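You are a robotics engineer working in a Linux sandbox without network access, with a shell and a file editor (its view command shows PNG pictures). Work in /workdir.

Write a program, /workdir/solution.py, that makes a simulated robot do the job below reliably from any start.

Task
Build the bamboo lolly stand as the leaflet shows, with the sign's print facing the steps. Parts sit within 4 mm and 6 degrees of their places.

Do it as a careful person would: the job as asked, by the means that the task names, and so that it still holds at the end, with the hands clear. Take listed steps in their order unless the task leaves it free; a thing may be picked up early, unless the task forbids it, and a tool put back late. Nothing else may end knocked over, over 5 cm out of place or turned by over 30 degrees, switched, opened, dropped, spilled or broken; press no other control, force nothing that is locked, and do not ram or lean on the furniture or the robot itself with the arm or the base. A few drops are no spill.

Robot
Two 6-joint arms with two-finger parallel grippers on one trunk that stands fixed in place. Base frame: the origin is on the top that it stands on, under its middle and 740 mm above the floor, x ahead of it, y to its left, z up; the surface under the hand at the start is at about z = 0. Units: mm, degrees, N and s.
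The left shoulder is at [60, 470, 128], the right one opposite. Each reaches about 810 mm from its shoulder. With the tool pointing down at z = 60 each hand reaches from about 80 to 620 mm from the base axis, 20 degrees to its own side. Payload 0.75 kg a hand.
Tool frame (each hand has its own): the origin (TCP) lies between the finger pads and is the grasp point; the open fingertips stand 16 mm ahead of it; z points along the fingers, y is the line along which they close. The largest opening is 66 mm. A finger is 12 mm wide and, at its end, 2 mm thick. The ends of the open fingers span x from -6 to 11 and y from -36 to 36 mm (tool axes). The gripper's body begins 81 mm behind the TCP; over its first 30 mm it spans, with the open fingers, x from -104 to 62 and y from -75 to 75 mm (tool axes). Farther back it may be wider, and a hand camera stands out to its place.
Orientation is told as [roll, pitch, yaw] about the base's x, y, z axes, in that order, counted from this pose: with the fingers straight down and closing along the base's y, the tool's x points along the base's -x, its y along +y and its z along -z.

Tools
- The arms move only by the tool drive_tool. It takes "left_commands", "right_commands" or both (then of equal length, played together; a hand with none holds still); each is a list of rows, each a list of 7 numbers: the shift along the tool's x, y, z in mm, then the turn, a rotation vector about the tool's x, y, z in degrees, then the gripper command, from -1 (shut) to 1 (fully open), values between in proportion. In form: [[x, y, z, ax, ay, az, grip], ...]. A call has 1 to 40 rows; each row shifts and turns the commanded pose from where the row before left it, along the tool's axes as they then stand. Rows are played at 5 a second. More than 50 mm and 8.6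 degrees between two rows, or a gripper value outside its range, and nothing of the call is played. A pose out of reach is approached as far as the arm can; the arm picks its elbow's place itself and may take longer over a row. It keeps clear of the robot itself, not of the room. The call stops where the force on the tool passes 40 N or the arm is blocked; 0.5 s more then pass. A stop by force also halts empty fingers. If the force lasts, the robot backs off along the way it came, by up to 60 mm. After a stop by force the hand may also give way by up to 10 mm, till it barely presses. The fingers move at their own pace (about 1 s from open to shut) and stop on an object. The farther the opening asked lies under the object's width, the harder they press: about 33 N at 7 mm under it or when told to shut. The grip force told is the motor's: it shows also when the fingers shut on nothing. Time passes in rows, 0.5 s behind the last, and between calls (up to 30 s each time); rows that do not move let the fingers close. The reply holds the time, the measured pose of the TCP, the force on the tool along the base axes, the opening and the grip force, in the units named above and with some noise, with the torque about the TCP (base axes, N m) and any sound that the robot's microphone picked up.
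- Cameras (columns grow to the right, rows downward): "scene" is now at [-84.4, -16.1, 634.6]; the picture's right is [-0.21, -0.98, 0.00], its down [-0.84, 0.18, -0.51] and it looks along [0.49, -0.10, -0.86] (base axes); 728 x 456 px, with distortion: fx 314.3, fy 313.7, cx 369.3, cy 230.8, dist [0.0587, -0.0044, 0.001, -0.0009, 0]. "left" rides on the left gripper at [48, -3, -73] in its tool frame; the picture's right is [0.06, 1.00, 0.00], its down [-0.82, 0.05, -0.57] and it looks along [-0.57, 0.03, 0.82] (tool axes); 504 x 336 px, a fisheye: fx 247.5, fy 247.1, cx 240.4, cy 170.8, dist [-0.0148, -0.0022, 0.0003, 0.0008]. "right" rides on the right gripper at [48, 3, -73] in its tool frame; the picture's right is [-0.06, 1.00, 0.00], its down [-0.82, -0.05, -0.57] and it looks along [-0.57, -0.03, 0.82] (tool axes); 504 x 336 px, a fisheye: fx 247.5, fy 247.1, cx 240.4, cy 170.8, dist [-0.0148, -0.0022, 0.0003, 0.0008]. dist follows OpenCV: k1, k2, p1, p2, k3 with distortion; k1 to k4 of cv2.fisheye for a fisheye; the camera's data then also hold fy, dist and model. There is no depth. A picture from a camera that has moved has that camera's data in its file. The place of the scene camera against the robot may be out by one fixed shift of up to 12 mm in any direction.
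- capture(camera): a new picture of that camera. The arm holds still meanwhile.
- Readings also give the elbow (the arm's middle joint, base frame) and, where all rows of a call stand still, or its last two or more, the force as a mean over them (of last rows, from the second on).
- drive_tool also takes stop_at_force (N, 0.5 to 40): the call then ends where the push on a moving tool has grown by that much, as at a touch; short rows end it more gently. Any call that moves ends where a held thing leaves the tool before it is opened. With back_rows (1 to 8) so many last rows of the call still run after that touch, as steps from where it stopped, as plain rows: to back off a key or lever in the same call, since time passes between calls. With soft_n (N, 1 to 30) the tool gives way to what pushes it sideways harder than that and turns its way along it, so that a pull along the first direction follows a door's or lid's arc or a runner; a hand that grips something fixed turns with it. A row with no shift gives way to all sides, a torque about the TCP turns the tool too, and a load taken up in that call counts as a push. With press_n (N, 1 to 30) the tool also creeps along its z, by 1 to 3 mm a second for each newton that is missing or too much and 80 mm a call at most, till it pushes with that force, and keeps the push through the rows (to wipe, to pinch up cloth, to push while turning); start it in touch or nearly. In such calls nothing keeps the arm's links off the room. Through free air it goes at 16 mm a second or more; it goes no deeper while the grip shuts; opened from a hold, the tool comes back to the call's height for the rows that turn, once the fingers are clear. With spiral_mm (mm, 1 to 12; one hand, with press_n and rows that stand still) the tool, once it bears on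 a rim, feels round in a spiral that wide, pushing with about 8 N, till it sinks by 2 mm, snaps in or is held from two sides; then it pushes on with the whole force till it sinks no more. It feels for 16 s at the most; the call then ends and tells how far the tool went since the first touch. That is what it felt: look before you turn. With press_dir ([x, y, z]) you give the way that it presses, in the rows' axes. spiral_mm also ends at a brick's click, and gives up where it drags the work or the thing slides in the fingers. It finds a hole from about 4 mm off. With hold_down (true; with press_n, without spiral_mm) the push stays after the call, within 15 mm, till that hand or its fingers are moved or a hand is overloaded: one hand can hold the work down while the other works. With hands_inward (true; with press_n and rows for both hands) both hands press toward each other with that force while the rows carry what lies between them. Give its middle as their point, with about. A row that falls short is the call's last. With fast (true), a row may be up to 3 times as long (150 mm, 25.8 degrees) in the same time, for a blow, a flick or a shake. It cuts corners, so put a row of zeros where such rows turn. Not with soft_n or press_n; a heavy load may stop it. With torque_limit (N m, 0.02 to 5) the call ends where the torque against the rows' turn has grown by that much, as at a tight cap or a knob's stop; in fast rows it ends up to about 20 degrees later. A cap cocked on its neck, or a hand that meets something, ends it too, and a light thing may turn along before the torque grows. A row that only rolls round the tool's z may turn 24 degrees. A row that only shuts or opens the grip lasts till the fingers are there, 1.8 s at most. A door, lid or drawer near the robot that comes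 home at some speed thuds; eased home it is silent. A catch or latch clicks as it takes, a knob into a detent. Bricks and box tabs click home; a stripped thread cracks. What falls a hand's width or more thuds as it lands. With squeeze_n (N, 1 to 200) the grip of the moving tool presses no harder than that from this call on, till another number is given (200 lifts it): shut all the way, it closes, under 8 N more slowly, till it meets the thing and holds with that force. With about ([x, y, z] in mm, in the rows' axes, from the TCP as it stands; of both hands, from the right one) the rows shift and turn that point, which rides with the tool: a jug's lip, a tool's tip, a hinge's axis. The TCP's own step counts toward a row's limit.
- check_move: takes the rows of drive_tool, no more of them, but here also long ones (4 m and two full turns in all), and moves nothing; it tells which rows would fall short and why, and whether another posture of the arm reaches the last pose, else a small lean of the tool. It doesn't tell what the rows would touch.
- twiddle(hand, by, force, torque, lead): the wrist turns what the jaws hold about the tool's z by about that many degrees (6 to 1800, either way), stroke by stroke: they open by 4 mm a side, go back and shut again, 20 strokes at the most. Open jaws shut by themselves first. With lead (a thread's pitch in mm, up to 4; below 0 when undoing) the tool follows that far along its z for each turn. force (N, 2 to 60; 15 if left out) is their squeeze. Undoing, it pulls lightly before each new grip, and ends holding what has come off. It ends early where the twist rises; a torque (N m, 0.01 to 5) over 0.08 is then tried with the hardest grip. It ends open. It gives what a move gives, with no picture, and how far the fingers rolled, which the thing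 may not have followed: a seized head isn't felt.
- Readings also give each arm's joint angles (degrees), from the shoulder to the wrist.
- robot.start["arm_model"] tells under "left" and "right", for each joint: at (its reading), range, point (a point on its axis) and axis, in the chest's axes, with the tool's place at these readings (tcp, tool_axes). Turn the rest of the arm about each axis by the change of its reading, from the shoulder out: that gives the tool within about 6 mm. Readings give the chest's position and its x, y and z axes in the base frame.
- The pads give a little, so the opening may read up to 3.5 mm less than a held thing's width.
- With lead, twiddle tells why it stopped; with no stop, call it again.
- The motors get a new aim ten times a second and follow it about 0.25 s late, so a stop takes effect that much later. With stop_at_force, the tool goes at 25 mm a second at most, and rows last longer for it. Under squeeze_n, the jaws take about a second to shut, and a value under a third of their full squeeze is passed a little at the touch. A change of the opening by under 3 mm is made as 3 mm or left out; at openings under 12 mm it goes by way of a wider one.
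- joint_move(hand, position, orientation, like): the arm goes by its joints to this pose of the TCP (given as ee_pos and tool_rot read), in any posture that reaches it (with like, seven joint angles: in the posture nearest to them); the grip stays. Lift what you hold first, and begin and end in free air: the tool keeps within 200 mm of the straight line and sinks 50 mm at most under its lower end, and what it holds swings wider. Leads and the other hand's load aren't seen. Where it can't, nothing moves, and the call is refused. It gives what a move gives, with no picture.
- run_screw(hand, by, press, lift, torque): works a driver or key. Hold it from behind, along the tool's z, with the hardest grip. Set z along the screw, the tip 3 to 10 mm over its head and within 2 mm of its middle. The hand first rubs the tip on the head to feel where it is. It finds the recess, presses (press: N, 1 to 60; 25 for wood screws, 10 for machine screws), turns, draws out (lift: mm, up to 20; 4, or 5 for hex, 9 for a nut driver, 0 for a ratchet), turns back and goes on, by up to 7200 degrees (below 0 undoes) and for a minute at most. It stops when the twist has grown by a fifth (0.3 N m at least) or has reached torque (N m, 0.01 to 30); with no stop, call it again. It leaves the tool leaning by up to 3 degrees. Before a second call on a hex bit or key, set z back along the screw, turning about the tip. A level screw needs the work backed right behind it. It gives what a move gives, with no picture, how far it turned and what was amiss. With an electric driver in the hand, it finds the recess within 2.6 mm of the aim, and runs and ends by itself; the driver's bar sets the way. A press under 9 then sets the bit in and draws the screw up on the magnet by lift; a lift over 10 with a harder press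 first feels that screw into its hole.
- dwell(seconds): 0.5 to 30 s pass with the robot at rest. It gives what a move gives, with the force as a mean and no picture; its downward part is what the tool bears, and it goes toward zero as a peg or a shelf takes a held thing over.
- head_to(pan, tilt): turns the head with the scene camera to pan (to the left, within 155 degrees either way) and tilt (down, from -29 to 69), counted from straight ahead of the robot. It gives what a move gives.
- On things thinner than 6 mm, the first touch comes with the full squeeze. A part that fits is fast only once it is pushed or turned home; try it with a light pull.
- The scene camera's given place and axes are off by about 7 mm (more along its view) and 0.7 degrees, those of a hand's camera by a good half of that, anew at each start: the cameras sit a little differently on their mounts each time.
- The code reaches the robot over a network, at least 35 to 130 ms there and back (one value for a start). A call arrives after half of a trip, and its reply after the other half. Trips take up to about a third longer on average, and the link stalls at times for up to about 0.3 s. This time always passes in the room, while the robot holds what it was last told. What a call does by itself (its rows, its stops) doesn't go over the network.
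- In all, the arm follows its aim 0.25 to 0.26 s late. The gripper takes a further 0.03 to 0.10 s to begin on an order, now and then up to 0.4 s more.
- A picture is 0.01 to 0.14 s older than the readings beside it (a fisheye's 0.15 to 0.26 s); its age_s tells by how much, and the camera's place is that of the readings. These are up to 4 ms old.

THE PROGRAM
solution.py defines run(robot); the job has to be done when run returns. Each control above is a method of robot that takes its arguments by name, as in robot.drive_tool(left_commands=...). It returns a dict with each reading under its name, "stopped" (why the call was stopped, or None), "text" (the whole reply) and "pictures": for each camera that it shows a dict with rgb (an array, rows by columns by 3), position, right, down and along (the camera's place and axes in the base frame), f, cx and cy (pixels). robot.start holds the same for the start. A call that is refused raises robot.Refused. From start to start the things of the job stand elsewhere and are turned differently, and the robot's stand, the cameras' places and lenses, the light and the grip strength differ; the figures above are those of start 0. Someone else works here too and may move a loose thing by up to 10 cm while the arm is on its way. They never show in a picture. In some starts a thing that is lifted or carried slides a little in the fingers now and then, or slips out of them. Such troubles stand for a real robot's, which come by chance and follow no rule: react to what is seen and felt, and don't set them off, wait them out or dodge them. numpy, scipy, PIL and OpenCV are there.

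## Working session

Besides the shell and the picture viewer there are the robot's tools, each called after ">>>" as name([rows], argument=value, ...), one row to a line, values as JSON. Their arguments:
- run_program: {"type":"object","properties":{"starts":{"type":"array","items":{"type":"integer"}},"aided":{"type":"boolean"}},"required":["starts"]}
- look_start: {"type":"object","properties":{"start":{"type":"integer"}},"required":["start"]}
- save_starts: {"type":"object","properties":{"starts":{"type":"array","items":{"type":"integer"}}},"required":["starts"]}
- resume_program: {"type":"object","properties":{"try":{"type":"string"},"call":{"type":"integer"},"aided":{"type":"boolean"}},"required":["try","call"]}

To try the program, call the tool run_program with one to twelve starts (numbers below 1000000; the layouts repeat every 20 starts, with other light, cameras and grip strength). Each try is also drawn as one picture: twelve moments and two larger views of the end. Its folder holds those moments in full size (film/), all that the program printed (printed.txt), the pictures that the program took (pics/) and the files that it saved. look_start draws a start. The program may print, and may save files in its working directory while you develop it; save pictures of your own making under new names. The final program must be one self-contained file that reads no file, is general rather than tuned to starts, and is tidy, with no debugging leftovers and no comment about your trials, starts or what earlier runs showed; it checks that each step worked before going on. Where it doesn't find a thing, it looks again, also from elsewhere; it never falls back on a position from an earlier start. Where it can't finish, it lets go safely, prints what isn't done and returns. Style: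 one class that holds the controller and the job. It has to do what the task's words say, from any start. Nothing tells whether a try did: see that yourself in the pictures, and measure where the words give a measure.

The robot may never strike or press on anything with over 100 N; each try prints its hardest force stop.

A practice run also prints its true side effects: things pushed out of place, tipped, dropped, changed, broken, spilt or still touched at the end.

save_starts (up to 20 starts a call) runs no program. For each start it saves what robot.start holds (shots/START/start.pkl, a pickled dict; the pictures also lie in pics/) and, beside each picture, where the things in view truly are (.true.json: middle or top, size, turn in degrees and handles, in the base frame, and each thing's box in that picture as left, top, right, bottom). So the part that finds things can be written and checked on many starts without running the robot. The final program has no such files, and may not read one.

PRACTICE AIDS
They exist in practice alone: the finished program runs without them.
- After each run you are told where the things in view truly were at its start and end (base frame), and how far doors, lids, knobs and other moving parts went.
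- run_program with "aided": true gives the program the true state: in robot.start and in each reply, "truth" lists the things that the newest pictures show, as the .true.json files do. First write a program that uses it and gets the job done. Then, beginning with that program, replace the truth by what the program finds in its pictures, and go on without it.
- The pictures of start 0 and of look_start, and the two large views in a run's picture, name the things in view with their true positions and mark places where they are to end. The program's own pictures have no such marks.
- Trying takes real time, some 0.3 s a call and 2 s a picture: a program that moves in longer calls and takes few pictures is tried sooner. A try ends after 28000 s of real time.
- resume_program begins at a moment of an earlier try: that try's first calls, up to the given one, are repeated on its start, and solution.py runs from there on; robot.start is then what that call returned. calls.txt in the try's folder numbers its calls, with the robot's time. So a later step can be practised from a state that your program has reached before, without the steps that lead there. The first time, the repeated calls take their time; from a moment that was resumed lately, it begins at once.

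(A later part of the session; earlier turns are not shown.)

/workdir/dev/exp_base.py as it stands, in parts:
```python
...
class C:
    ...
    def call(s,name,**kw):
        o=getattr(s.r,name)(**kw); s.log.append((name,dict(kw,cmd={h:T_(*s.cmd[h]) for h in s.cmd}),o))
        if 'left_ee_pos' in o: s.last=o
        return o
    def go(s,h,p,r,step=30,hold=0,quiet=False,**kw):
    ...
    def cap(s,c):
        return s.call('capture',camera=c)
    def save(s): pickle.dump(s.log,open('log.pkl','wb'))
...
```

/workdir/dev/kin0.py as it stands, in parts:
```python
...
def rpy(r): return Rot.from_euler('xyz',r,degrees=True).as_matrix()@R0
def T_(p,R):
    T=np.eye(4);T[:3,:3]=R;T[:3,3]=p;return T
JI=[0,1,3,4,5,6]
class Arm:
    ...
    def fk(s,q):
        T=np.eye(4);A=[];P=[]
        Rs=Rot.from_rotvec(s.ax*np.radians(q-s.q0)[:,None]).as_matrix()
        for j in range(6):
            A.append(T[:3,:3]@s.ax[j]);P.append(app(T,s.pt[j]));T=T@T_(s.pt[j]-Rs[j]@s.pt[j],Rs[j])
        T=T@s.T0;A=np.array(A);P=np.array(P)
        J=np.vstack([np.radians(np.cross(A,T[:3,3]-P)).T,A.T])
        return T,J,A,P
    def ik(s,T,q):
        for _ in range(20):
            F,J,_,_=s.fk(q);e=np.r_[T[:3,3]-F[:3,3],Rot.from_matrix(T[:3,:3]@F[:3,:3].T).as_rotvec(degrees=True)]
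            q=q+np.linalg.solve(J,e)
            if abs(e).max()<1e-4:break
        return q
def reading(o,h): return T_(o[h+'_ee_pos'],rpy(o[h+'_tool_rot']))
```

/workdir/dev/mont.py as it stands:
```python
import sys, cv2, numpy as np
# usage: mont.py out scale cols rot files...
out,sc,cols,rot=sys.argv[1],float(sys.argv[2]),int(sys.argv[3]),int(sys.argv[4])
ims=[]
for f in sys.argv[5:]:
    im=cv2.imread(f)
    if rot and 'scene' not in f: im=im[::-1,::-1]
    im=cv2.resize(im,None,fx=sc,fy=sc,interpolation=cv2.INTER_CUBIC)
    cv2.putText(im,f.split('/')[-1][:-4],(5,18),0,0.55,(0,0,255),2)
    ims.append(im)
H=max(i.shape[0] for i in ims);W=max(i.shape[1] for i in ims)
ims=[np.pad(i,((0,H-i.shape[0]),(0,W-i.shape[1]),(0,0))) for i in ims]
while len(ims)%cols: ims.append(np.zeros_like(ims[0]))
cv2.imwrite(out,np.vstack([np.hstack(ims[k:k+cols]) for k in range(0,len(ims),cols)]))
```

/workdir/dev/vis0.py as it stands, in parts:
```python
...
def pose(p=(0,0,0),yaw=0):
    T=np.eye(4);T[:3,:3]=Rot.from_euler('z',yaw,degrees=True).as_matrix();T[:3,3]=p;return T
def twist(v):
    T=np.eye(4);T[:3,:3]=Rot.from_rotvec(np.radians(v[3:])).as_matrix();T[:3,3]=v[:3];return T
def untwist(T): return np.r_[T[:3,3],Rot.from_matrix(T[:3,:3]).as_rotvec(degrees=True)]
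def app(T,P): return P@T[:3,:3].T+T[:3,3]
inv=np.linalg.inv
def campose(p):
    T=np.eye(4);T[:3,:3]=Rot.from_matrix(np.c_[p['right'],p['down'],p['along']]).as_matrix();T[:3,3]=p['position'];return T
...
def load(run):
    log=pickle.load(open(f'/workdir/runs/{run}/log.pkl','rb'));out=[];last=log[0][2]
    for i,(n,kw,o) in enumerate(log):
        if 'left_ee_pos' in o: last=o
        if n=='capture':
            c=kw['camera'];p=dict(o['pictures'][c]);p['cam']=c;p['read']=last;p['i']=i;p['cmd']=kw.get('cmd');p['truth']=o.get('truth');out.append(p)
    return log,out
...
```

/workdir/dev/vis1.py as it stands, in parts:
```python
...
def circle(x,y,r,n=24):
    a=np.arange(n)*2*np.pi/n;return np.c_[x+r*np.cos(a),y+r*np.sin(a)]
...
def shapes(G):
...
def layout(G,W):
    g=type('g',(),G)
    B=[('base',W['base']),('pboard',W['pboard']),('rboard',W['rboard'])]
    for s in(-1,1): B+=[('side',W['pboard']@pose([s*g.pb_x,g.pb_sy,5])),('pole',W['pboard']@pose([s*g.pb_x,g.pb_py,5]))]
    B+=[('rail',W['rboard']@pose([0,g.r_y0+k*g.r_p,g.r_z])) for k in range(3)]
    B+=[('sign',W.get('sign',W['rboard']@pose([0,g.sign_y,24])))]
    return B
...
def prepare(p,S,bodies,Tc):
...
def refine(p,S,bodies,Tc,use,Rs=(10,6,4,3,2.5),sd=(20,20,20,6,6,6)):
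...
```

```bash
cd /workdir/dev; cat > t6.py <<'E'
from kin0 import *
from vis1 import *
np.set_printoptions(suppress=True,linewidth=200,precision=2)
log,P=load('004_start0');G,res=pickle.load(open('res1.pkl','rb'));st=log[0][2]
for h in('right','left'):
    Xs=[inv(reading(st,h))@campose(st['pictures'][h])]+[inv(reading(p['read'],h))@campose(p) for p in P if p['cam']==h]
    print(h,np.array([np.r_[X[:3,3],untwist(inv(Xs[1])@X)[3:]] for X in Xs])[[0,1,2,3,4,5,10,15,18,19,20]])
    arm=Arm(st,h);e=[]
    for n,kw,o in log:
        if h+'_ee_pos' in o:
            q=np.array(o[h+'_joint angles'])[JI];e.append(untwist(inv(reading(o,h))@arm.fk(q)[0]))
    print('fk-read',np.mean(e,0),np.std(e,0))
E
python3 t6.py
```

```text
right [[ 48.41   2.9  -73.98   0.06  -0.11  -0.08]
 [ 48.3    2.79 -73.58  -0.     0.     0.  ]
 [ 48.72   2.93 -73.54   0.01  -0.04  -0.04]
 [ 48.3    3.14 -73.63   0.01   0.03   0.  ]
 [ 48.18   3.36 -73.93  -0.06   0.02   0.  ]
 [ 48.23   3.44 -74.01  -0.06   0.03   0.  ]
 [ 47.69   3.42 -73.94  -0.05  -0.02  -0.02]
 [ 48.11   2.89 -74.03   0.08  -0.05  -0.09]
 [ 48.27   2.11 -73.92  -0.02  -0.11  -0.08]
 [ 48.72   3.19 -74.08  -0.02  -0.01  -0.05]
 [ 48.2    3.55 -73.88   0.     0.04   0.05]]
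fk-read [-0.07 -0.02  0.1   0.01  0.03  0.03] [0.22 0.18 0.33 0.05 0.06 0.05]
left [[ 46.41  -3.24 -72.62   0.01  -0.04   0.03]
 [ 46.29  -2.87 -73.48  -0.    -0.     0.  ]
 [ 46.39  -3.14 -72.89  -0.02  -0.03  -0.02]
 [ 46.83  -1.88 -72.44  -0.04  -0.12  -0.06]
 [ 47.68  -1.78 -72.62  -0.05  -0.11   0.  ]
 [ 47.95  -1.73 -72.6   -0.11  -0.14  -0.09]
 [ 46.67  -2.12 -72.8    0.01  -0.08  -0.08]
 [ 47.98  -1.43 -72.72  -0.11  -0.12  -0.15]
 [ 47.16  -1.85 -72.66  -0.08  -0.08  -0.04]
 [ 47.13  -1.71 -72.63  -0.03  -0.07  -0.04]
 [ 47.02  -1.84 -72.7   -0.06  -0.1   -0.07]]
fk-read [ 0.08  0.01 -0.05  0.01 -0.01 -0.01] [0.19 0.2  0.23 0.04 0.05 0.05]
```

```bash
cd /workdir/dev; cat > t7.py <<'E'
from kin0 import *
from vis1 import *
from scipy.optimize import least_squares
np.set_printoptions(suppress=True,linewidth=200,precision=2)
log,P=load('004_start0');G,res=pickle.load(open('res1.pkl','rb'));st=log[0][2]
W=dict(base=pose([321,-57,0],93),pboard=pose([341,280,0],-90.3),rboard=pose([359,-379,0],-78.7))
S=shapes(G);B=layout(G,W)
def grav(arm,q):
    T,J,A,Pt=arm.fk(q)
    M=[(1,(Pt[1]+Pt[2])/2,.8),(2,(Pt[2]+Pt[3])/2,.35),(3,(Pt[3]+Pt[4])/2,.4),(4,(Pt[4]+Pt[5])/2,.12),(5,app(T,np.array([0,0,-110.])),.7)]
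    return np.array([sum(A[j]@np.cross(c-Pt[j],[0,0,-9.81*m])/1000 for l,c,m in M if l>=j) for j in range(6)])
for h in('right','left'):
    arm=Arm(st,h);X=inv(reading(st,h))@campose(st['pictures'][h]);D=[]
    for k,(T,use) in res.items():
        p=P[k]
        if p['cam']!=h: continue
        prepare(p,S,B,T);T,s=refine(p,S,B,T,use,(2.5,2.5),(99,)*6)
        q=np.array(p['read'][h+'_joint angles'])[JI];q=arm.ik(reading(p['read'],h),q);qc=arm.ik(p['cmd'][h],q)
        C=inv(s['H'])*4+np.diag([.1,.1,.1,.03,.03,.03])**2
        D.append((k,q,T,np.linalg.cholesky(inv(C)).T,use[0],grav(arm,q),qc-q))
    def f(x,mode,out=False):
        r=[];E=[]
        for k,q,T,Wt,o,g,dq in D:
            qt=q+x[:6]+x[12:18]*g*mode[0]+mode[1]*x[27:33]*np.tanh(dq/.2)+mode[2]*x[33:39]*np.tanh(g/.05)
            ob=x[18+3*o:21+3*o];c=B[o][1][:3,3]
            To=pose(c+[ob[0],ob[1],0],ob[2])@pose(-c)@T
            Tm=pose(x[39:42]*mode[3])@arm.fk(qt)[0]@X@twist(x[6:12])
            e=untwist(inv(To)@Tm);r.append(Wt@e);E.append(np.r_[k,e,arm.ik(To@inv(X@twist(x[6:12])),q)-qt,g])
        if out: return np.array(E)
        return np.r_[np.concatenate(r),x[:6]/3,x[6:12]/[4,4,4,.5,.5,.5],x[12:18]/2,x[18:27]/np.tile([.4,.4,.3],3),x[27:39]/1,x[39:42]/3]
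    for mode in((0,0,0,0),(1,0,0,0),(1,0,0,1),(1,1,0,0),(1,0,1,0),(1,0,1,1)):
        o=least_squares(f,np.zeros(42),args=(mode,));x=o.x
        print(h,mode,'cost',round(o.cost*2),'n',6*len(D),'rms',f(x,mode,True)[:,1:7].std(0));print('   off',x[:6],'he',x[6:12],'\n   comp',x[12:18],'bl',x[27:33],'gb',x[33:39],'sh',x[39:])
    if h=='right':print(f(x,mode,True))
E
python3 t7.py
```

```text
right (0, 0, 0, 0) cost 204 n 126 rms [0.43 0.46 0.25 0.11 0.1  0.07]
   off [ 1.14  0.56 -0.49 -3.35  1.02 -0.34] he [-1.92  2.49  2.25 -0.46 -0.06 -0.02] 
   comp [-0.  0.  0.  0.  0.  0.] bl [0. 0. 0. 0. 0. 0.] gb [0. 0. 0. 0. 0. 0.] sh [0. 0. 0.]
right (1, 0, 0, 0) cost 195 n 126 rms [0.43 0.46 0.26 0.11 0.1  0.07]
   off [ 1.14  0.67 -0.64 -3.36  1.03 -0.33] he [-1.9   2.53  2.2  -0.49 -0.05 -0.02] 
   comp [-0.   -0.01  0.02 -0.2   0.01  0.06] bl [0. 0. 0. 0. 0. 0.] gb [0. 0. 0. 0. 0. 0.] sh [0. 0. 0.]
right (1, 0, 0, 1) cost 134 n 126 rms [0.44 0.42 0.26 0.1  0.1  0.07]
   off [ 1.18  0.26 -0.28 -3.37  1.06 -0.35] he [-2.    2.48  2.17 -0.46 -0.04 -0.01] 
   comp [ 0.    0.02 -0.02  0.03  0.07  0.07] bl [-0.  0. -0. -0.  0. -0.] gb [ 0. -0. -0. -0. -0. -0.] sh [ 2.24  1.8  -0.43]
right (1, 1, 0, 0) cost 190 n 126 rms [0.43 0.47 0.25 0.12 0.1  0.07]
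   off [ 1.14  0.72 -0.7  -3.35  0.99 -0.33] he [-1.88  2.63  2.05 -0.5  -0.06 -0.03] 
   comp [-0.   -0.01  0.05 -0.28 -0.08  0.06] bl [ 0.    0.    0.01  0.    0.01 -0.04] gb [0. 0. 0. 0. 0. 0.] sh [0. 0. 0.]
right (1, 0, 1, 0) cost 189 n 126 rms [0.41 0.44 0.26 0.11 0.09 0.07]
   off [ 1.15  0.6  -0.65 -3.37  1.05 -0.31] he [-1.89  2.5   2.35 -0.49 -0.04 -0.01] 
   comp [ 0.   -0.01  0.04 -0.24 -0.17  0.06] bl [-0.  0. -0. -0.  0.  0.] gb [ 0.    0.07 -0.07  0.01  0.05  0.31] sh [0. 0. 0.]
right (1, 0, 1, 1) cost 132 n 126 rms [0.42 0.4  0.26 0.1  0.1  0.07]
   off [ 1.18  0.23 -0.3  -3.38  1.07 -0.34] he [-1.99  2.49  2.23 -0.46 -0.04 -0.  ] 
   comp [ 0.    0.02 -0.01 -0.01 -0.04  0.07] bl [ 0. -0.  0. -0. -0.  0.] gb [ 0.    0.03 -0.03  0.    0.03  0.35] sh [ 2.17  1.78 -0.48]
[[ 1.   -0.03  0.41  0.34  0.13 -0.05 -0.   -0.01  0.95 -1.73  0.01  0.64  0.18  0.    8.09  3.49 -0.21 -0.15  0.  ]
 [ 2.   -0.36  0.46  0.41  0.15  0.07  0.02  0.05  1.19 -2.26  0.01  0.97  0.4   0.    8.54  3.49 -0.24 -0.2   0.  ]
 [ 3.   -0.33  0.63  0.01  0.15  0.06 -0.02 -0.01  0.6  -1.01 -0.1   0.28  0.01  0.    8.2   3.49 -0.06 -0.25  0.  ]
 [ 4.   -1.04  0.03  0.06 -0.02  0.21  0.03  0.01  0.9  -1.59 -0.31  0.59 -0.21  0.    8.53  3.46  0.13 -0.25  0.  ]
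 [ 5.   -0.65  0.03 -0.06 -0.01  0.09  0.09 -0.    0.47 -0.63 -0.11  0.1  -0.04  0.    6.93  3.62  0.04 -0.07  0.  ]
 [ 6.   -0.32  0.55 -0.82  0.13  0.21  0.08 -0.03  0.54 -0.42 -0.25 -0.25  0.16  0.    5.23  3.56 -0.01  0.1  -0.  ]
 [ 7.   -0.74  0.66  0.15  0.13  0.18  0.12 -0.01  0.55 -0.59 -0.25  0.14  0.1   0.    5.69  3.61  0.09  0.08 -0.  ]
 [ 8.   -0.64 -0.12  0.02 -0.09  0.23  0.   -0.01  0.59 -0.92 -0.25  0.31 -0.04  0.    7.84  3.35  0.16 -0.29  0.  ]
 [ 9.    0.    0.29  0.12  0.1   0.05 -0.06  0.    0.49 -0.83 -0.07  0.26  0.18  0.    7.45  3.23 -0.22 -0.27  0.  ]
 [10.   -0.86 -0.33 -0.47 -0.12  0.16  0.11  0.02  0.41 -0.49 -0.19 -0.05 -0.01  0.    7.49  3.64  0.17 -0.08  0.  ]
 [11.    0.02  0.49  0.08  0.14 -0.06  0.06 -0.02  0.61 -0.93 -0.14  0.3  -0.03  0.    7.49  3.68 -0.17 -0.03  0.  ]
 [12.   -1.13  0.33  0.37  0.1   0.13 -0.04  0.37  0.42 -0.51  0.07  0.01  0.47  0.    4.92  3.44 -0.03 -0.28  0.  ]
 [13.   -0.67  0.12  0.11  0.06  0.13 -0.09  0.26  0.46 -0.58  0.07  0.07  0.38  0.    5.42  3.21 -0.03 -0.33  0.  ]
 [14.   -0.12  0.37 -0.12  0.12  0.13 -0.11  0.18  0.38 -0.46  0.04 -0.03  0.32  0.    4.93  2.71 -0.04 -0.34  0.  ]
 [15.   -0.17  0.23 -0.08  0.1   0.11  0.07  0.37  0.56 -0.32 -0.25 -0.28  0.52  0.    2.49  3.47  0.01  0.11 -0.  ]
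 [16.    0.28  0.25  0.06  0.03 -0.02 -0.03  0.07  0.5  -0.36 -0.05 -0.17  0.14  0.    3.22  3.42  0.09  0.05 -0.  ]
 [17.    0.32  0.04 -0.09  0.02 -0.06 -0.04  0.13  0.45 -0.4  -0.04 -0.12  0.14  0.    4.22  3.58 -0.06  0.02  0.  ]
 [18.    0.29  0.17  0.18  0.05 -0.11  0.01  0.32  0.37 -0.36  0.   -0.22  0.22  0.    4.09  3.5  -0.28 -0.07  0.  ]
 [19.   -0.75 -0.35  0.16 -0.02  0.17  0.1   0.39  0.44 -0.43 -0.09 -0.01  0.39  0.    4.06  3.39  0.08 -0.16  0.  ]
 [20.   -0.62 -0.77  0.01 -0.2   0.07 -0.05  0.31  0.51 -0.43 -0.14  0.13  0.41  0.    4.2   3.48  0.25 -0.11  0.  ]
 [21.   -0.24 -0.82  0.11 -0.14  0.11  0.09  0.43  0.35 -0.36 -0.14 -0.07  0.46  0.    4.1   3.52  0.05 -0.01  0.  ]]
left (0, 0, 0, 0) cost 169 n 66 rms [0.4  0.6  0.16 0.17 0.09 0.1 ]
   off [ 0.83 -0.29  0.43 -0.79 -1.56 -0.23] he [  3.22  -1.33 -11.07   0.03  -0.08  -0.1 ] 
   comp [-0. -0.  0. -0. -0.  0.] bl [0. 0. 0. 0. 0. 0.] gb [0. 0. 0. 0. 0. 0.] sh [0. 0. 0.]
left (1, 0, 0, 0) cost 88 n 66 rms [0.44 0.28 0.28 0.08 0.06 0.04]
   off [ 0.73 -0.78  0.77 -0.68 -1.38 -0.05] he [  2.6   -1.6  -10.75   0.12  -0.02  -0.05] 
   comp [ 0.    0.08 -0.08  0.96  0.43 -0.02] bl [0. 0. 0. 0. 0. 0.] gb [0. 0. 0. 0. 0. 0.] sh [0. 0. 0.]
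left (1, 0, 0, 1) cost 68 n 66 rms [0.42 0.41 0.23 0.11 0.08 0.05]
   off [ 0.21 -0.32  0.72 -0.71 -1.28 -0.19] he [ 2.93 -1.75 -9.98  0.11 -0.03 -0.06] 
   comp [-0.    0.02 -0.16  0.79  0.56 -0.01] bl [ 0.  0.  0.  0. -0. -0.] gb [-0.  0.  0. -0.  0. -0.] sh [-3.98 -1.49  0.25]
left (1, 1, 0, 0) cost 77 n 66 rms [0.43 0.3  0.28 0.08 0.06 0.05]
   off [ 0.72 -0.83  0.91 -0.72 -1.45  0.01] he [  2.67  -1.44 -11.01   0.12  -0.03  -0.07] 
   comp [-0.    0.09 -0.1   0.86  0.37 -0.01] bl [ 0.02 -0.   -0.   -0.05  0.04 -0.1 ] gb [0. 0. 0. 0. 0. 0.] sh [0. 0. 0.]
left (1, 0, 1, 0) cost 74 n 66 rms [0.42 0.3  0.24 0.08 0.06 0.05]
   off [ 0.74 -0.73  0.73 -0.68 -1.36 -0.08] he [  2.69  -1.61 -11.     0.13  -0.03  -0.06] 
   comp [-0.    0.08 -0.08  0.77 -0.26 -0.03] bl [ 0.  0. -0. -0.  0.  0.] gb [ 0.   -0.08  0.08  0.04  0.17 -0.15] sh [0. 0. 0.]
left (1, 0, 1, 1) cost 60 n 66 rms [0.38 0.4  0.21 0.1  0.06 0.06]
   off [ 0.21 -0.38  0.69 -0.7  -1.29 -0.21] he [  2.96  -1.75 -10.31   0.13  -0.03  -0.06] 
   comp [ 0.    0.03 -0.14  0.58  0.   -0.02] bl [ 0.  0.  0.  0.  0. -0.] gb [-0.   -0.04  0.08  0.05  0.13 -0.1 ] sh [-3.65 -1.75  0.24]
```

```bash
cd /workdir/dev
cat > t8.py <<'E'
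from kin0 import *
np.set_printoptions(suppress=True,linewidth=200,precision=2)
log,P=load('004_start0');st=log[0][2]
def grav(arm,q):
    T,J,A,Pt=arm.fk(q)
    M=[(1,(Pt[1]+Pt[2])/2,.8),(2,(Pt[2]+Pt[3])/2,.35),(3,(Pt[3]+Pt[4])/2,.4),(4,(Pt[4]+Pt[5])/2,.12),(5,app(T,np.array([0,0,-110.])),.7)]
    return np.array([sum(A[j]@np.cross(c-Pt[j],[0,0,-9.81*m])/1000 for l,c,m in M if l>=j) for j in range(6)])
ims=[]
for h in('right','left'):
    arm=Arm(st,h);E=[];Tq=[];DQ=[];Gv=[];qp=None
    for n,kw,o in log[1:]:
        if h+'_ee_pos' not in o: continue
        q=arm.ik(reading(o,h),np.array(o[h+'_joint angles'])[JI]);qc=arm.ik(kw['cmd'][h],q);J=arm.fk(q)[1]
        tau=np.degrees(J[:3].T@np.array(o[h+'_force']))/1000+J[3:].T@np.array(o[h+'_wrist_torque'])
        E.append(qc-q);Tq.append(tau);DQ.append(q-qp if qp is not None and h+'_commands' in kw else 0*q);Gv.append(grav(arm,q));qp=q
    E,Tq,DQ,Gv=map(np.array,(E,Tq,DQ,Gv));row=[]
    for j in range(6):
        A=np.c_[E[:,j],np.ones(len(E)),Gv[:,j]];k=np.linalg.lstsq(A,Tq[:,j],rcond=None)[0]
        print(h,j,'tau=',k,'res',(A@k-Tq[:,j]).std().round(3),'| +',np.percentile(E[DQ[:,j]>3,j],[10,50,90]),'| -',np.percentile(E[DQ[:,j]<-3,j],[10,50,90]))
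        im=np.full((300,250,3),255,np.uint8);cv2.line(im,(0,150),(250,150),(200,200,200))
        for e,d,g in zip(E[:,j],DQ[:,j],Gv[:,j]):
            if abs(d)>3: cv2.circle(im,(int(20+(g*23 if j in(1,2) else 100+g*200)),int(150-e*55)),3,(0,0,255) if d>0 else (255,0,0),-1)
        cv2.rectangle(im,(0,0),(249,299),(0,0,0));row.append(im)
    ims.append(np.hstack(row))
cv2.imwrite('m1.png',np.vstack(ims))
E
python3 t8.py
```

```text
right 0 tau= [-0.58 -0.03  0.  ] res 0.337 | + [0.02 0.18 0.55] | - [-0.32 -0.13  0.25]
right 1 tau= [ 0.06 -0.82  0.18] res 0.571 | + [-0.07  0.61  1.02] | - [-2.11 -1.32 -0.66]
right 2 tau= [-1.12 -3.56  0.95] res 1.355 | + [-0.08  0.12  0.77] | - [-1.2  -0.57  0.62]
right 3 tau= [-0.01  0.    0.37] res 0.123 | + [-0.64 -0.1   0.29] | - [-0.7  -0.22  0.27]
right 4 tau= [ 0.22  0.1  -0.57] res 0.999 | + [-0.55  0.33  0.88] | - [-0.46 -0.05  0.13]
right 5 tau= [-0.03 -0.   27.14] res 0.026 | + [-0.22  0.14  0.45] | - [-0.38 -0.19  0.3 ]
left 0 tau= [-0.3   0.08  0.  ] res 0.318 | + [0.02 0.19 0.35] | - [-0.19  0.03  0.34]
left 1 tau= [ 0.28 -0.06  0.06] res 0.597 | + [0.68 0.92 0.99] | - [-1.37 -0.85 -0.39]
left 2 tau= [-4.43 -0.24 -0.19] res 0.995 | + [-0.22  0.26  0.38] | - [-0.89 -0.72 -0.4 ]
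left 3 tau= [-0.14 -0.01 -0.06] res 0.139 | + [-0.83 -0.22  0.41] | - [-0.98 -0.32 -0.01]
left 4 tau= [ 1.42 -0.45  0.02] res 0.965 | + [-0.13  0.26  0.47] | - [-0.42 -0.15  0.05]
left 5 tau= [  -0.02    0.01 -119.02] res 0.029 | + [0.1  0.59 1.  ] | - [-0.15  0.18  0.66]
```

```bash
cd /workdir; cat > dev/e3.py <<'E'
OFF={'right':np.array([1.14,0.56,-0.49,-3.35,1.02,-0.34]),'left':np.array([0.83,-0.29,0.43,-0.79,-1.56,-0.23])}
def run(robot):
    c=C(robot); c.arm={h:Arm(robot.start,h) for h in('left','right')}
    try: body(c)
    finally: c.save()
def qnow(c,h): return np.array(c.last[h+'_joint angles'])[JI]
def tgo(c,h,p,r,**kw):
    a=c.arm[h];q=a.ik(T_(p,rpy(r)),qnow(c,h));T=a.fk(q-OFF[h])[0]
    return c.go(h,T[:3,3],T[:3,:3],**kw)
def look(c,h,target,dist,az,el):
    R=rpy([0,35-el,az]);al=R@np.array([-0.57,0,0.82])
    p=np.array(target)-al*dist-R@np.array([48,0,-73])
    tgo(c,h,p,[0,35-el,az],hold=3); c.cap(h)
def body(c):
    c.go('right',[300,-350,300],[0,0,0]); c.call('head_to',pan=0,tilt=58)
    h='left';a=c.arm[h]
    for P in ([260,30,120],):
        c.go(h,[P[0],P[1],200],[0,0,-60]);c.go(h,P,[0,0,-60]); q0=a.ik(T_(*c.cmd[h]),qnow(c,h))
        for j in range(6):
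            st=[.25,.6,.4,.4,.4,.4][j];out=[]
            for k in (1,2,3,4,3,2,1,0,-1,-2,-3,-4,-3,-2,-1,0):
                q=q0.copy();q[j]+=k*st;T=a.fk(q)[0];o=c.go(h,T[:3,3],T[:3,:3],hold=1,quiet=True)
                out.append((a.ik(reading(o,h),q)-q)[j])
            print('joint',j,'step',st,'read-cmd',np.round(out,2).tolist())
    c.go(h,[260,30,220],[0,0,-60])
    # side
    tgo(c,h,[306,231,220],[0,0,0]); c.g[h]=0.2; tgo(c,h,[306,231,130],[0,0,0],hold=3);c.cap(h);tgo(c,h,[300,231,55],[0,-20,0],hold=6,step=10);c.cap(h)
    c.g[h]=-1;tgo(c,h,[300,231,55],[0,-20,0],hold=6);c.cap(h);tgo(c,h,[300,231,130],[0,-20,0],step=10,hold=3);c.cap(h)
    tgo(c,h,[260,231,230],[0,-20,0]);tgo(c,h,[280,60,200],[0,-20,0],hold=3);c.cap(h)
    c.go('right',[280,-250,250],[0,0,90])
    for d,az,el,z in((330,90,75,260),(160,90,85,165),(130,90,100,160),(130,50,95,160),(260,40,75,280)): look(c,'right',[285,60,z],d,az,el)
    c.go('right',[280,-250,250],[0,0,90])
    tgo(c,h,[260,231,230],[0,-20,0]);tgo(c,h,[300,231,110],[0,-20,0],hold=5);tgo(c,h,[300,231,72],[0,-20,0],hold=5,step=5)
    c.g[h]=0.2;tgo(c,h,[300,231,72],[0,-20,0],hold=5);tgo(c,h,[290,231,230],[0,-20,0]);c.cap(h)
    # pole
    tgo(c,h,[414,330,230],[0,0,0],hold=4);c.cap(h);tgo(c,h,[414,330,125],[0,0,0],hold=6,step=10);c.cap(h)
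    c.g[h]=-1;tgo(c,h,[414,330,125],[0,0,0],hold=6);c.cap(h);tgo(c,h,[414,330,290],[0,0,0],step=10,hold=3);c.cap(h)
    tgo(c,h,[280,60,280],[0,0,0],hold=3);c.cap(h)
    for d,az,el,z in((230,90,75,220),(110,90,90,165),(110,90,105,165)): look(c,'right',[280,60,z],d,az,el)
    c.go('right',[280,-250,250],[0,0,90]);tgo(c,h,[300,300,300],[0,0,0]);
    # drag the base by its slot
    h='right';c.g[h]=0.6
    tgo(c,h,[345,-141,120],[0,0,93]);tgo(c,h,[345,-141,60],[0,0,93],hold=5);c.cap(h);tgo(c,h,[345,-141,28],[0,0,93],hold=5,step=5);c.cap(h);c.cap('scene')
    tgo(c,h,[265,-110,28],[0,0,60],hold=5,step=5);c.cap(h);c.cap('scene')
    tgo(c,h,[265,-110,150],[0,0,60],hold=5,step=10);c.cap('scene')
E
(cat dev/exp_base.py; sed -n '/^JI=/,$p' dev/kin0.py; echo "def app(T,P): return P@T[:3,:3].T+T[:3,3]"; cat dev/e3.py) > solution.py
```

```text
(no output)
```

>>> run_program(starts=[0], aided=true)

```text
start 0: the program ran to its end; ended at 194 s after 160 calls; force stops 0; side effects: show pole0 is still touched; picture: runs/005_start0/film.png
truly, at the start (base frame, mm): lolly stand base middle [321.0, -57.0, 12.0], turned 93.0 degrees; stepped side middle [307.0, 331.0, 57.0], turned -90.0 degrees; bamboo pole middle [414.0, 330.0, 80.0], turned -90.0 degrees; stepped side middle [306.0, 231.0, 57.0], turned -90.0 degrees; bamboo pole middle [413.0, 230.0, 80.0], turned -90.0 degrees; slotted rail middle [273.0, -396.0, 23.0], turned -79.0 degrees; slotted rail middle [334.0, -384.0, 23.0], turned -79.0 degrees; slotted rail middle [394.0, -372.0, 23.0], turned -79.0 degrees; price sign middle [452.0, -360.0, 48.0], turned -79.0 degrees; pole board middle [341.0, 280.0, 8.0], turned -90.0 degrees; lolly stand leaflet middle [616.0, -10.0, 133.0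], turned -90.0 degrees; rail board middle [359.0, -379.0, 12.0], turned -79.0 degrees
truly, at the end (base frame, mm): lolly stand base middle [321.0, -57.0, 12.0], turned 93.0 degrees; stepped side middle [303.0, 333.0, 57.0], turned -90.0 degrees; bamboo pole middle [299.0, 301.0, 249.0], turned -90.0 degrees; stepped side middle [302.0, 276.0, 22.0], turned -82.0 degrees; bamboo pole middle [409.0, 232.0, 80.0], turned -91.0 degrees; slotted rail middle [273.0, -396.0, 23.0], turned -79.0 degrees; slotted rail middle [334.0, -384.0, 23.0], turned -79.0 degrees; slotted rail middle [394.0, -372.0, 23.0], turned -79.0 degrees; price sign middle [452.0, -360.0, 48.0], turned -79.0 degrees; pole board middle [337.0, 282.0, 8.0], turned -90.0 degrees; rail board middle [359.0, -379.0, 12.0], turned -79.0 degrees; lolly stand leaflet middle [616.0, -10.0, 133.0], turned -90.0 degrees
.2]  got [302.2, 234.5, 78.2] [-0.1, -19.6, 2.0] [0.0, -1.2, 3.2] None w 11.2 t 145.9
left cmd [301.2 236.9  71.2]  got [302.0, 234.8, 78.2] [0.0, -19.5, 2.0] [-0.7, 0.9, -0.3] None w 39.4 t 148.6
left cmd [289.7 235.8 229.2]  got [289.7, 237.0, 220.1] [1.3, -18.3, 1.2] [0.8, 0.5, -5.9] None w 39.2 t 150.4
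left cmd [411.8 333.8 230.4]  got [408.0, 336.1, 230.6] [-0.8, 1.3, 1.1] [-8.0, 2.8, -5.5] None w 39.2 t 153.2
left cmd [412.  333.8 125.3]  got [412.3, 333.3, 130.4] [-1.0, 0.9, 1.2] [1.5, -1.1, 3.9] None w 39.2 t 157.3
left cmd [412.  333.8 125.3]  got [412.0, 332.6, 129.8] [-1.2, 1.0, 1.2] [0.8, 0.2, 7.7] None w 16.6 t 159.8
left cmd [411.6 333.9 290.3]  got [410.0, 334.8, 286.2] [-0.8, 2.0, 0.7] [-5.6, 1.9, -5.8] None w 16.5 t 164.6
left cmd [281.8  65.5 279.8]  got [281.0, 67.4, 281.3] [0.6, 1.0, 0.6] [-7.2, 14.3, -11.1] None w 16.5 t 167.9
right cmd [282.7 -77.1 262.5]  got [280.8, 7.5, 151.7] [4.4, -59.4, 61.0] [2.5, 4.8, -2.7] None w 65.9 t 168.9
RESET ['clock: 168.9', "right hand out of reach, approached as far as the arm can: row 1 (row 1: the arm can't take that pose from this posture; short by 27.0 mm and 6.0 degrees)", "right joints allow a turn about the tool's z of: [340.0, -50.0]"]
right cmd [284.3  34.  169. ]  got [280.6, 7.3, 151.5] [3.6, -59.3, 61.9] [2.0, 3.5, -3.1] None w 65.9 t 169.8
RESET ['clock: 169.8', "right hand out of reach, approached as far as the arm can: row 1 (row 1: the arm can't take that pose from this posture; short by 8.0 mm and 6.0 degrees)", "right joints allow a turn about the tool's z of: [330.0, -60.0]"]
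right cmd [295.3  33.3 162. ]  got [293.9, 31.1, 174.8] [6.8, -71.8, 79.8] [-5.6, -5.3, 1.1] None w 65.9 t 171.9
right cmd [ 280. -250.  250.] [ 0  0 90] got [281.6, -251.5, 249.5] [1.0, -0.3, 90.1] [0.5, 2.0, -5.0] None w 65.9 t 175.0
left cmd [298.  303.3 300.8]  got [302.1, 299.4, 298.0] [0.2, 1.9, 0.9] [7.0, -5.2, 5.0] None w 16.5 t 177.2
right cmd [ 344.  -138.2  122.1]  got [343.0, -143.1, 134.1] [1.8, -3.7, 90.7] [-5.6, -7.7, -0.9] None w 53.0 t 179.2
right cmd [ 344.7 -138.6   62.2]  got [346.4, -139.0, 77.1] [1.1, -4.3, 90.1] [-0.2, -0.7, 3.7] None w 53.0 t 181.2
right cmd [ 345.2 -138.8   30.3]  got [347.1, -137.4, 45.6] [1.0, -4.4, 90.0] [1.3, 0.3, 3.0] None w 53.0 t 184.3
right cmd [ 264.6 -107.8   30.1]  got [275.4, -108.4, 42.8] [2.9, -2.2, 56.9] [7.3, 3.1, 9.6] None w 52.5 t 189.8
right cmd [ 262.9 -107.3  151.9]  got [263.9, -109.1, 148.3] [3.6, -0.5, 57.8] [1.9, 0.2, -4.4] None w 53.0 t 194.2
```

```bash
cd /workdir; cut -c1-200 runs/005_start0/printed.txt | sed -n 4,28p; P=runs/005_start0/pics; python3 dev/mont.py dev/m1.png 0.8 4 1 $(ls $P/1*_left.png $P/1*_right.png | sort | head -20)
```

```text
joint 0 step 0.25 read-cmd [-0.17, -0.14, -0.08, -0.01, 0.24, 0.27, 0.28, 0.06, 0.22, 0.25, 0.28, 0.18, -0.06, -0.06, -0.07, -0.01]
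joint 1 step 0.6 read-cmd [-0.9, -0.89, -0.87, -0.8, -0.21, 0.43, 1.01, 1.52, 1.83, 1.98, 1.84, 1.74, 1.08, 0.38, -0.17, -0.58]
joint 2 step 0.4 read-cmd [-0.65, -0.27, -0.66, -0.57, -0.18, 0.22, -0.02, -0.12, 0.23, 0.34, 0.26, 0.05, -0.17, -0.39, -0.48, -0.51]
joint 3 step 0.4 read-cmd [-0.55, -0.54, -0.43, -0.52, -0.12, -0.32, 0.08, -0.22, -0.14, -0.46, -0.05, -0.06, -0.53, -0.45, -0.54, -0.43]
joint 4 step 0.4 read-cmd [-0.27, -0.3, -0.26, -0.25, 0.13, 0.36, 0.61, 0.5, 0.2, 0.44, 0.74, 0.08, 0.13, 0.27, -0.15, 0.11]
joint 5 step 0.4 read-cmd [0.01, -0.11, -0.31, -0.41, -0.01, 0.09, 0.3, 0.29, 0.28, 0.39, 0.18, 0.38, -0.01, -0.01, -0.01, -0.1]
left cmd [260.  30. 220.] [  0   0 -60] got [259.4, 29.6, 219.1] [0.3, 0.2, -60.2] [-5.2, 10.9, -5.7] None w 65.9 t 106.4
left cmd [305.1 234.9 220.6]  got [306.2, 230.6, 215.7] [0.9, 1.9, 0.6] [6.5, -7.2, 3.8] None w 65.9 t 108.8
left cmd [305.3 234.9 130.5]  got [307.3, 233.5, 137.4] [-0.4, 1.0, 1.3] [1.3, -1.2, 4.2] None w 40.0 t 110.8
left cmd [301.4 237.   54.2]  got [305.0, 234.2, 61.0] [0.1, -19.7, 2.0] [1.9, -0.7, 3.4] None w 40.0 t 114.4
left cmd [301.4 237.   54.2]  got [304.8, 234.8, 59.9] [0.0, -19.8, 2.1] [0.8, -1.3, 4.4] None w 11.2 t 116.9
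left cmd [300.5 236.4 129.2]  got [299.1, 238.3, 121.2] [1.7, -18.4, 1.4] [0.9, -0.6, -6.8] None w 11.2 t 119.8
left cmd [259.8 235.7 229.4]  got [260.6, 236.5, 221.7] [1.7, -18.3, 1.2] [1.2, -0.8, -5.4] None w 11.2 t 121.3
left cmd [282.5  65.7 198.7]  got [280.7, 68.8, 202.0] [0.8, -19.2, 1.3] [-3.8, 9.7, -4.7] None w 11.2 t 123.8
right cmd [ 280. -250.  250.] [ 0  0 90] got [279.4, -252.9, 255.4] [-0.6, -0.5, 89.3] [-0.3, -0.1, 2.9] None w 65.9 t 127.1
right cmd [ 285.4 -172.   329.1]  got [289.0, -170.7, 324.8] [3.0, -42.4, 86.4] [6.9, 5.0, 4.8] None w 65.9 t 129.7
right cmd [294.2 -14.3 176.5]  got [294.8, -20.1, 178.0] [3.5, -51.7, 83.9] [-5.4, -6.7, 0.0] None w 65.9 t 132.6
right cmd [299.2  13.5 156. ]  got [302.8, 12.3, 163.6] [3.2, -66.5, 82.7] [0.1, 0.9, 3.3] None w 65.9 t 134.6
right cmd [268.9  17.  152.4]  got [295.0, 10.5, 138.8] [7.9, -60.4, 55.8] [5.5, -4.3, -6.4] None w 65.9 t 136.2
RESET ['clock: 136.2', "right hand out of reach, approached as far as the arm can: row 4 (row 4: the arm can't take that pose from this posture; short by 4.0 mm and 5.0 degrees)", "right joints allow 
right cmd [156.2 -54.4 317. ]  got [292.4, 9.0, 138.1] [9.0, -59.4, 54.2] [7.2, 0.5, -10.1] None w 65.9 t 137.2
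RESET ['clock: 137.2', 'right hand out of reach, approached as far as the arm can: row 1 (row 1: joint 4 at its end (1 is at the shoulder); short by 26.0 mm and 3.0 degrees)', "right joints allow a tu
right cmd [ 280. -250.  250.] [ 0  0 90] got [289.7, 3.5, 137.4] [7.5, -57.6, 55.6] [6.8, 1.4, -10.8] None w 65.9 t 138.3
RESET ['clock: 138.3', "right hand out of reach, approached as far as the arm can: row 1 (row 1: the arm can't take that pose from this posture; short by 22.0 mm and 5.0 degrees)", "right joints allow
left cmd [259.8 235.7 229.4]  got [259.9, 231.3, 226.6] [0.9, -18.8, 1.2] [3.0, -7.1, 1.1] None w 11.2 t 140.1
```

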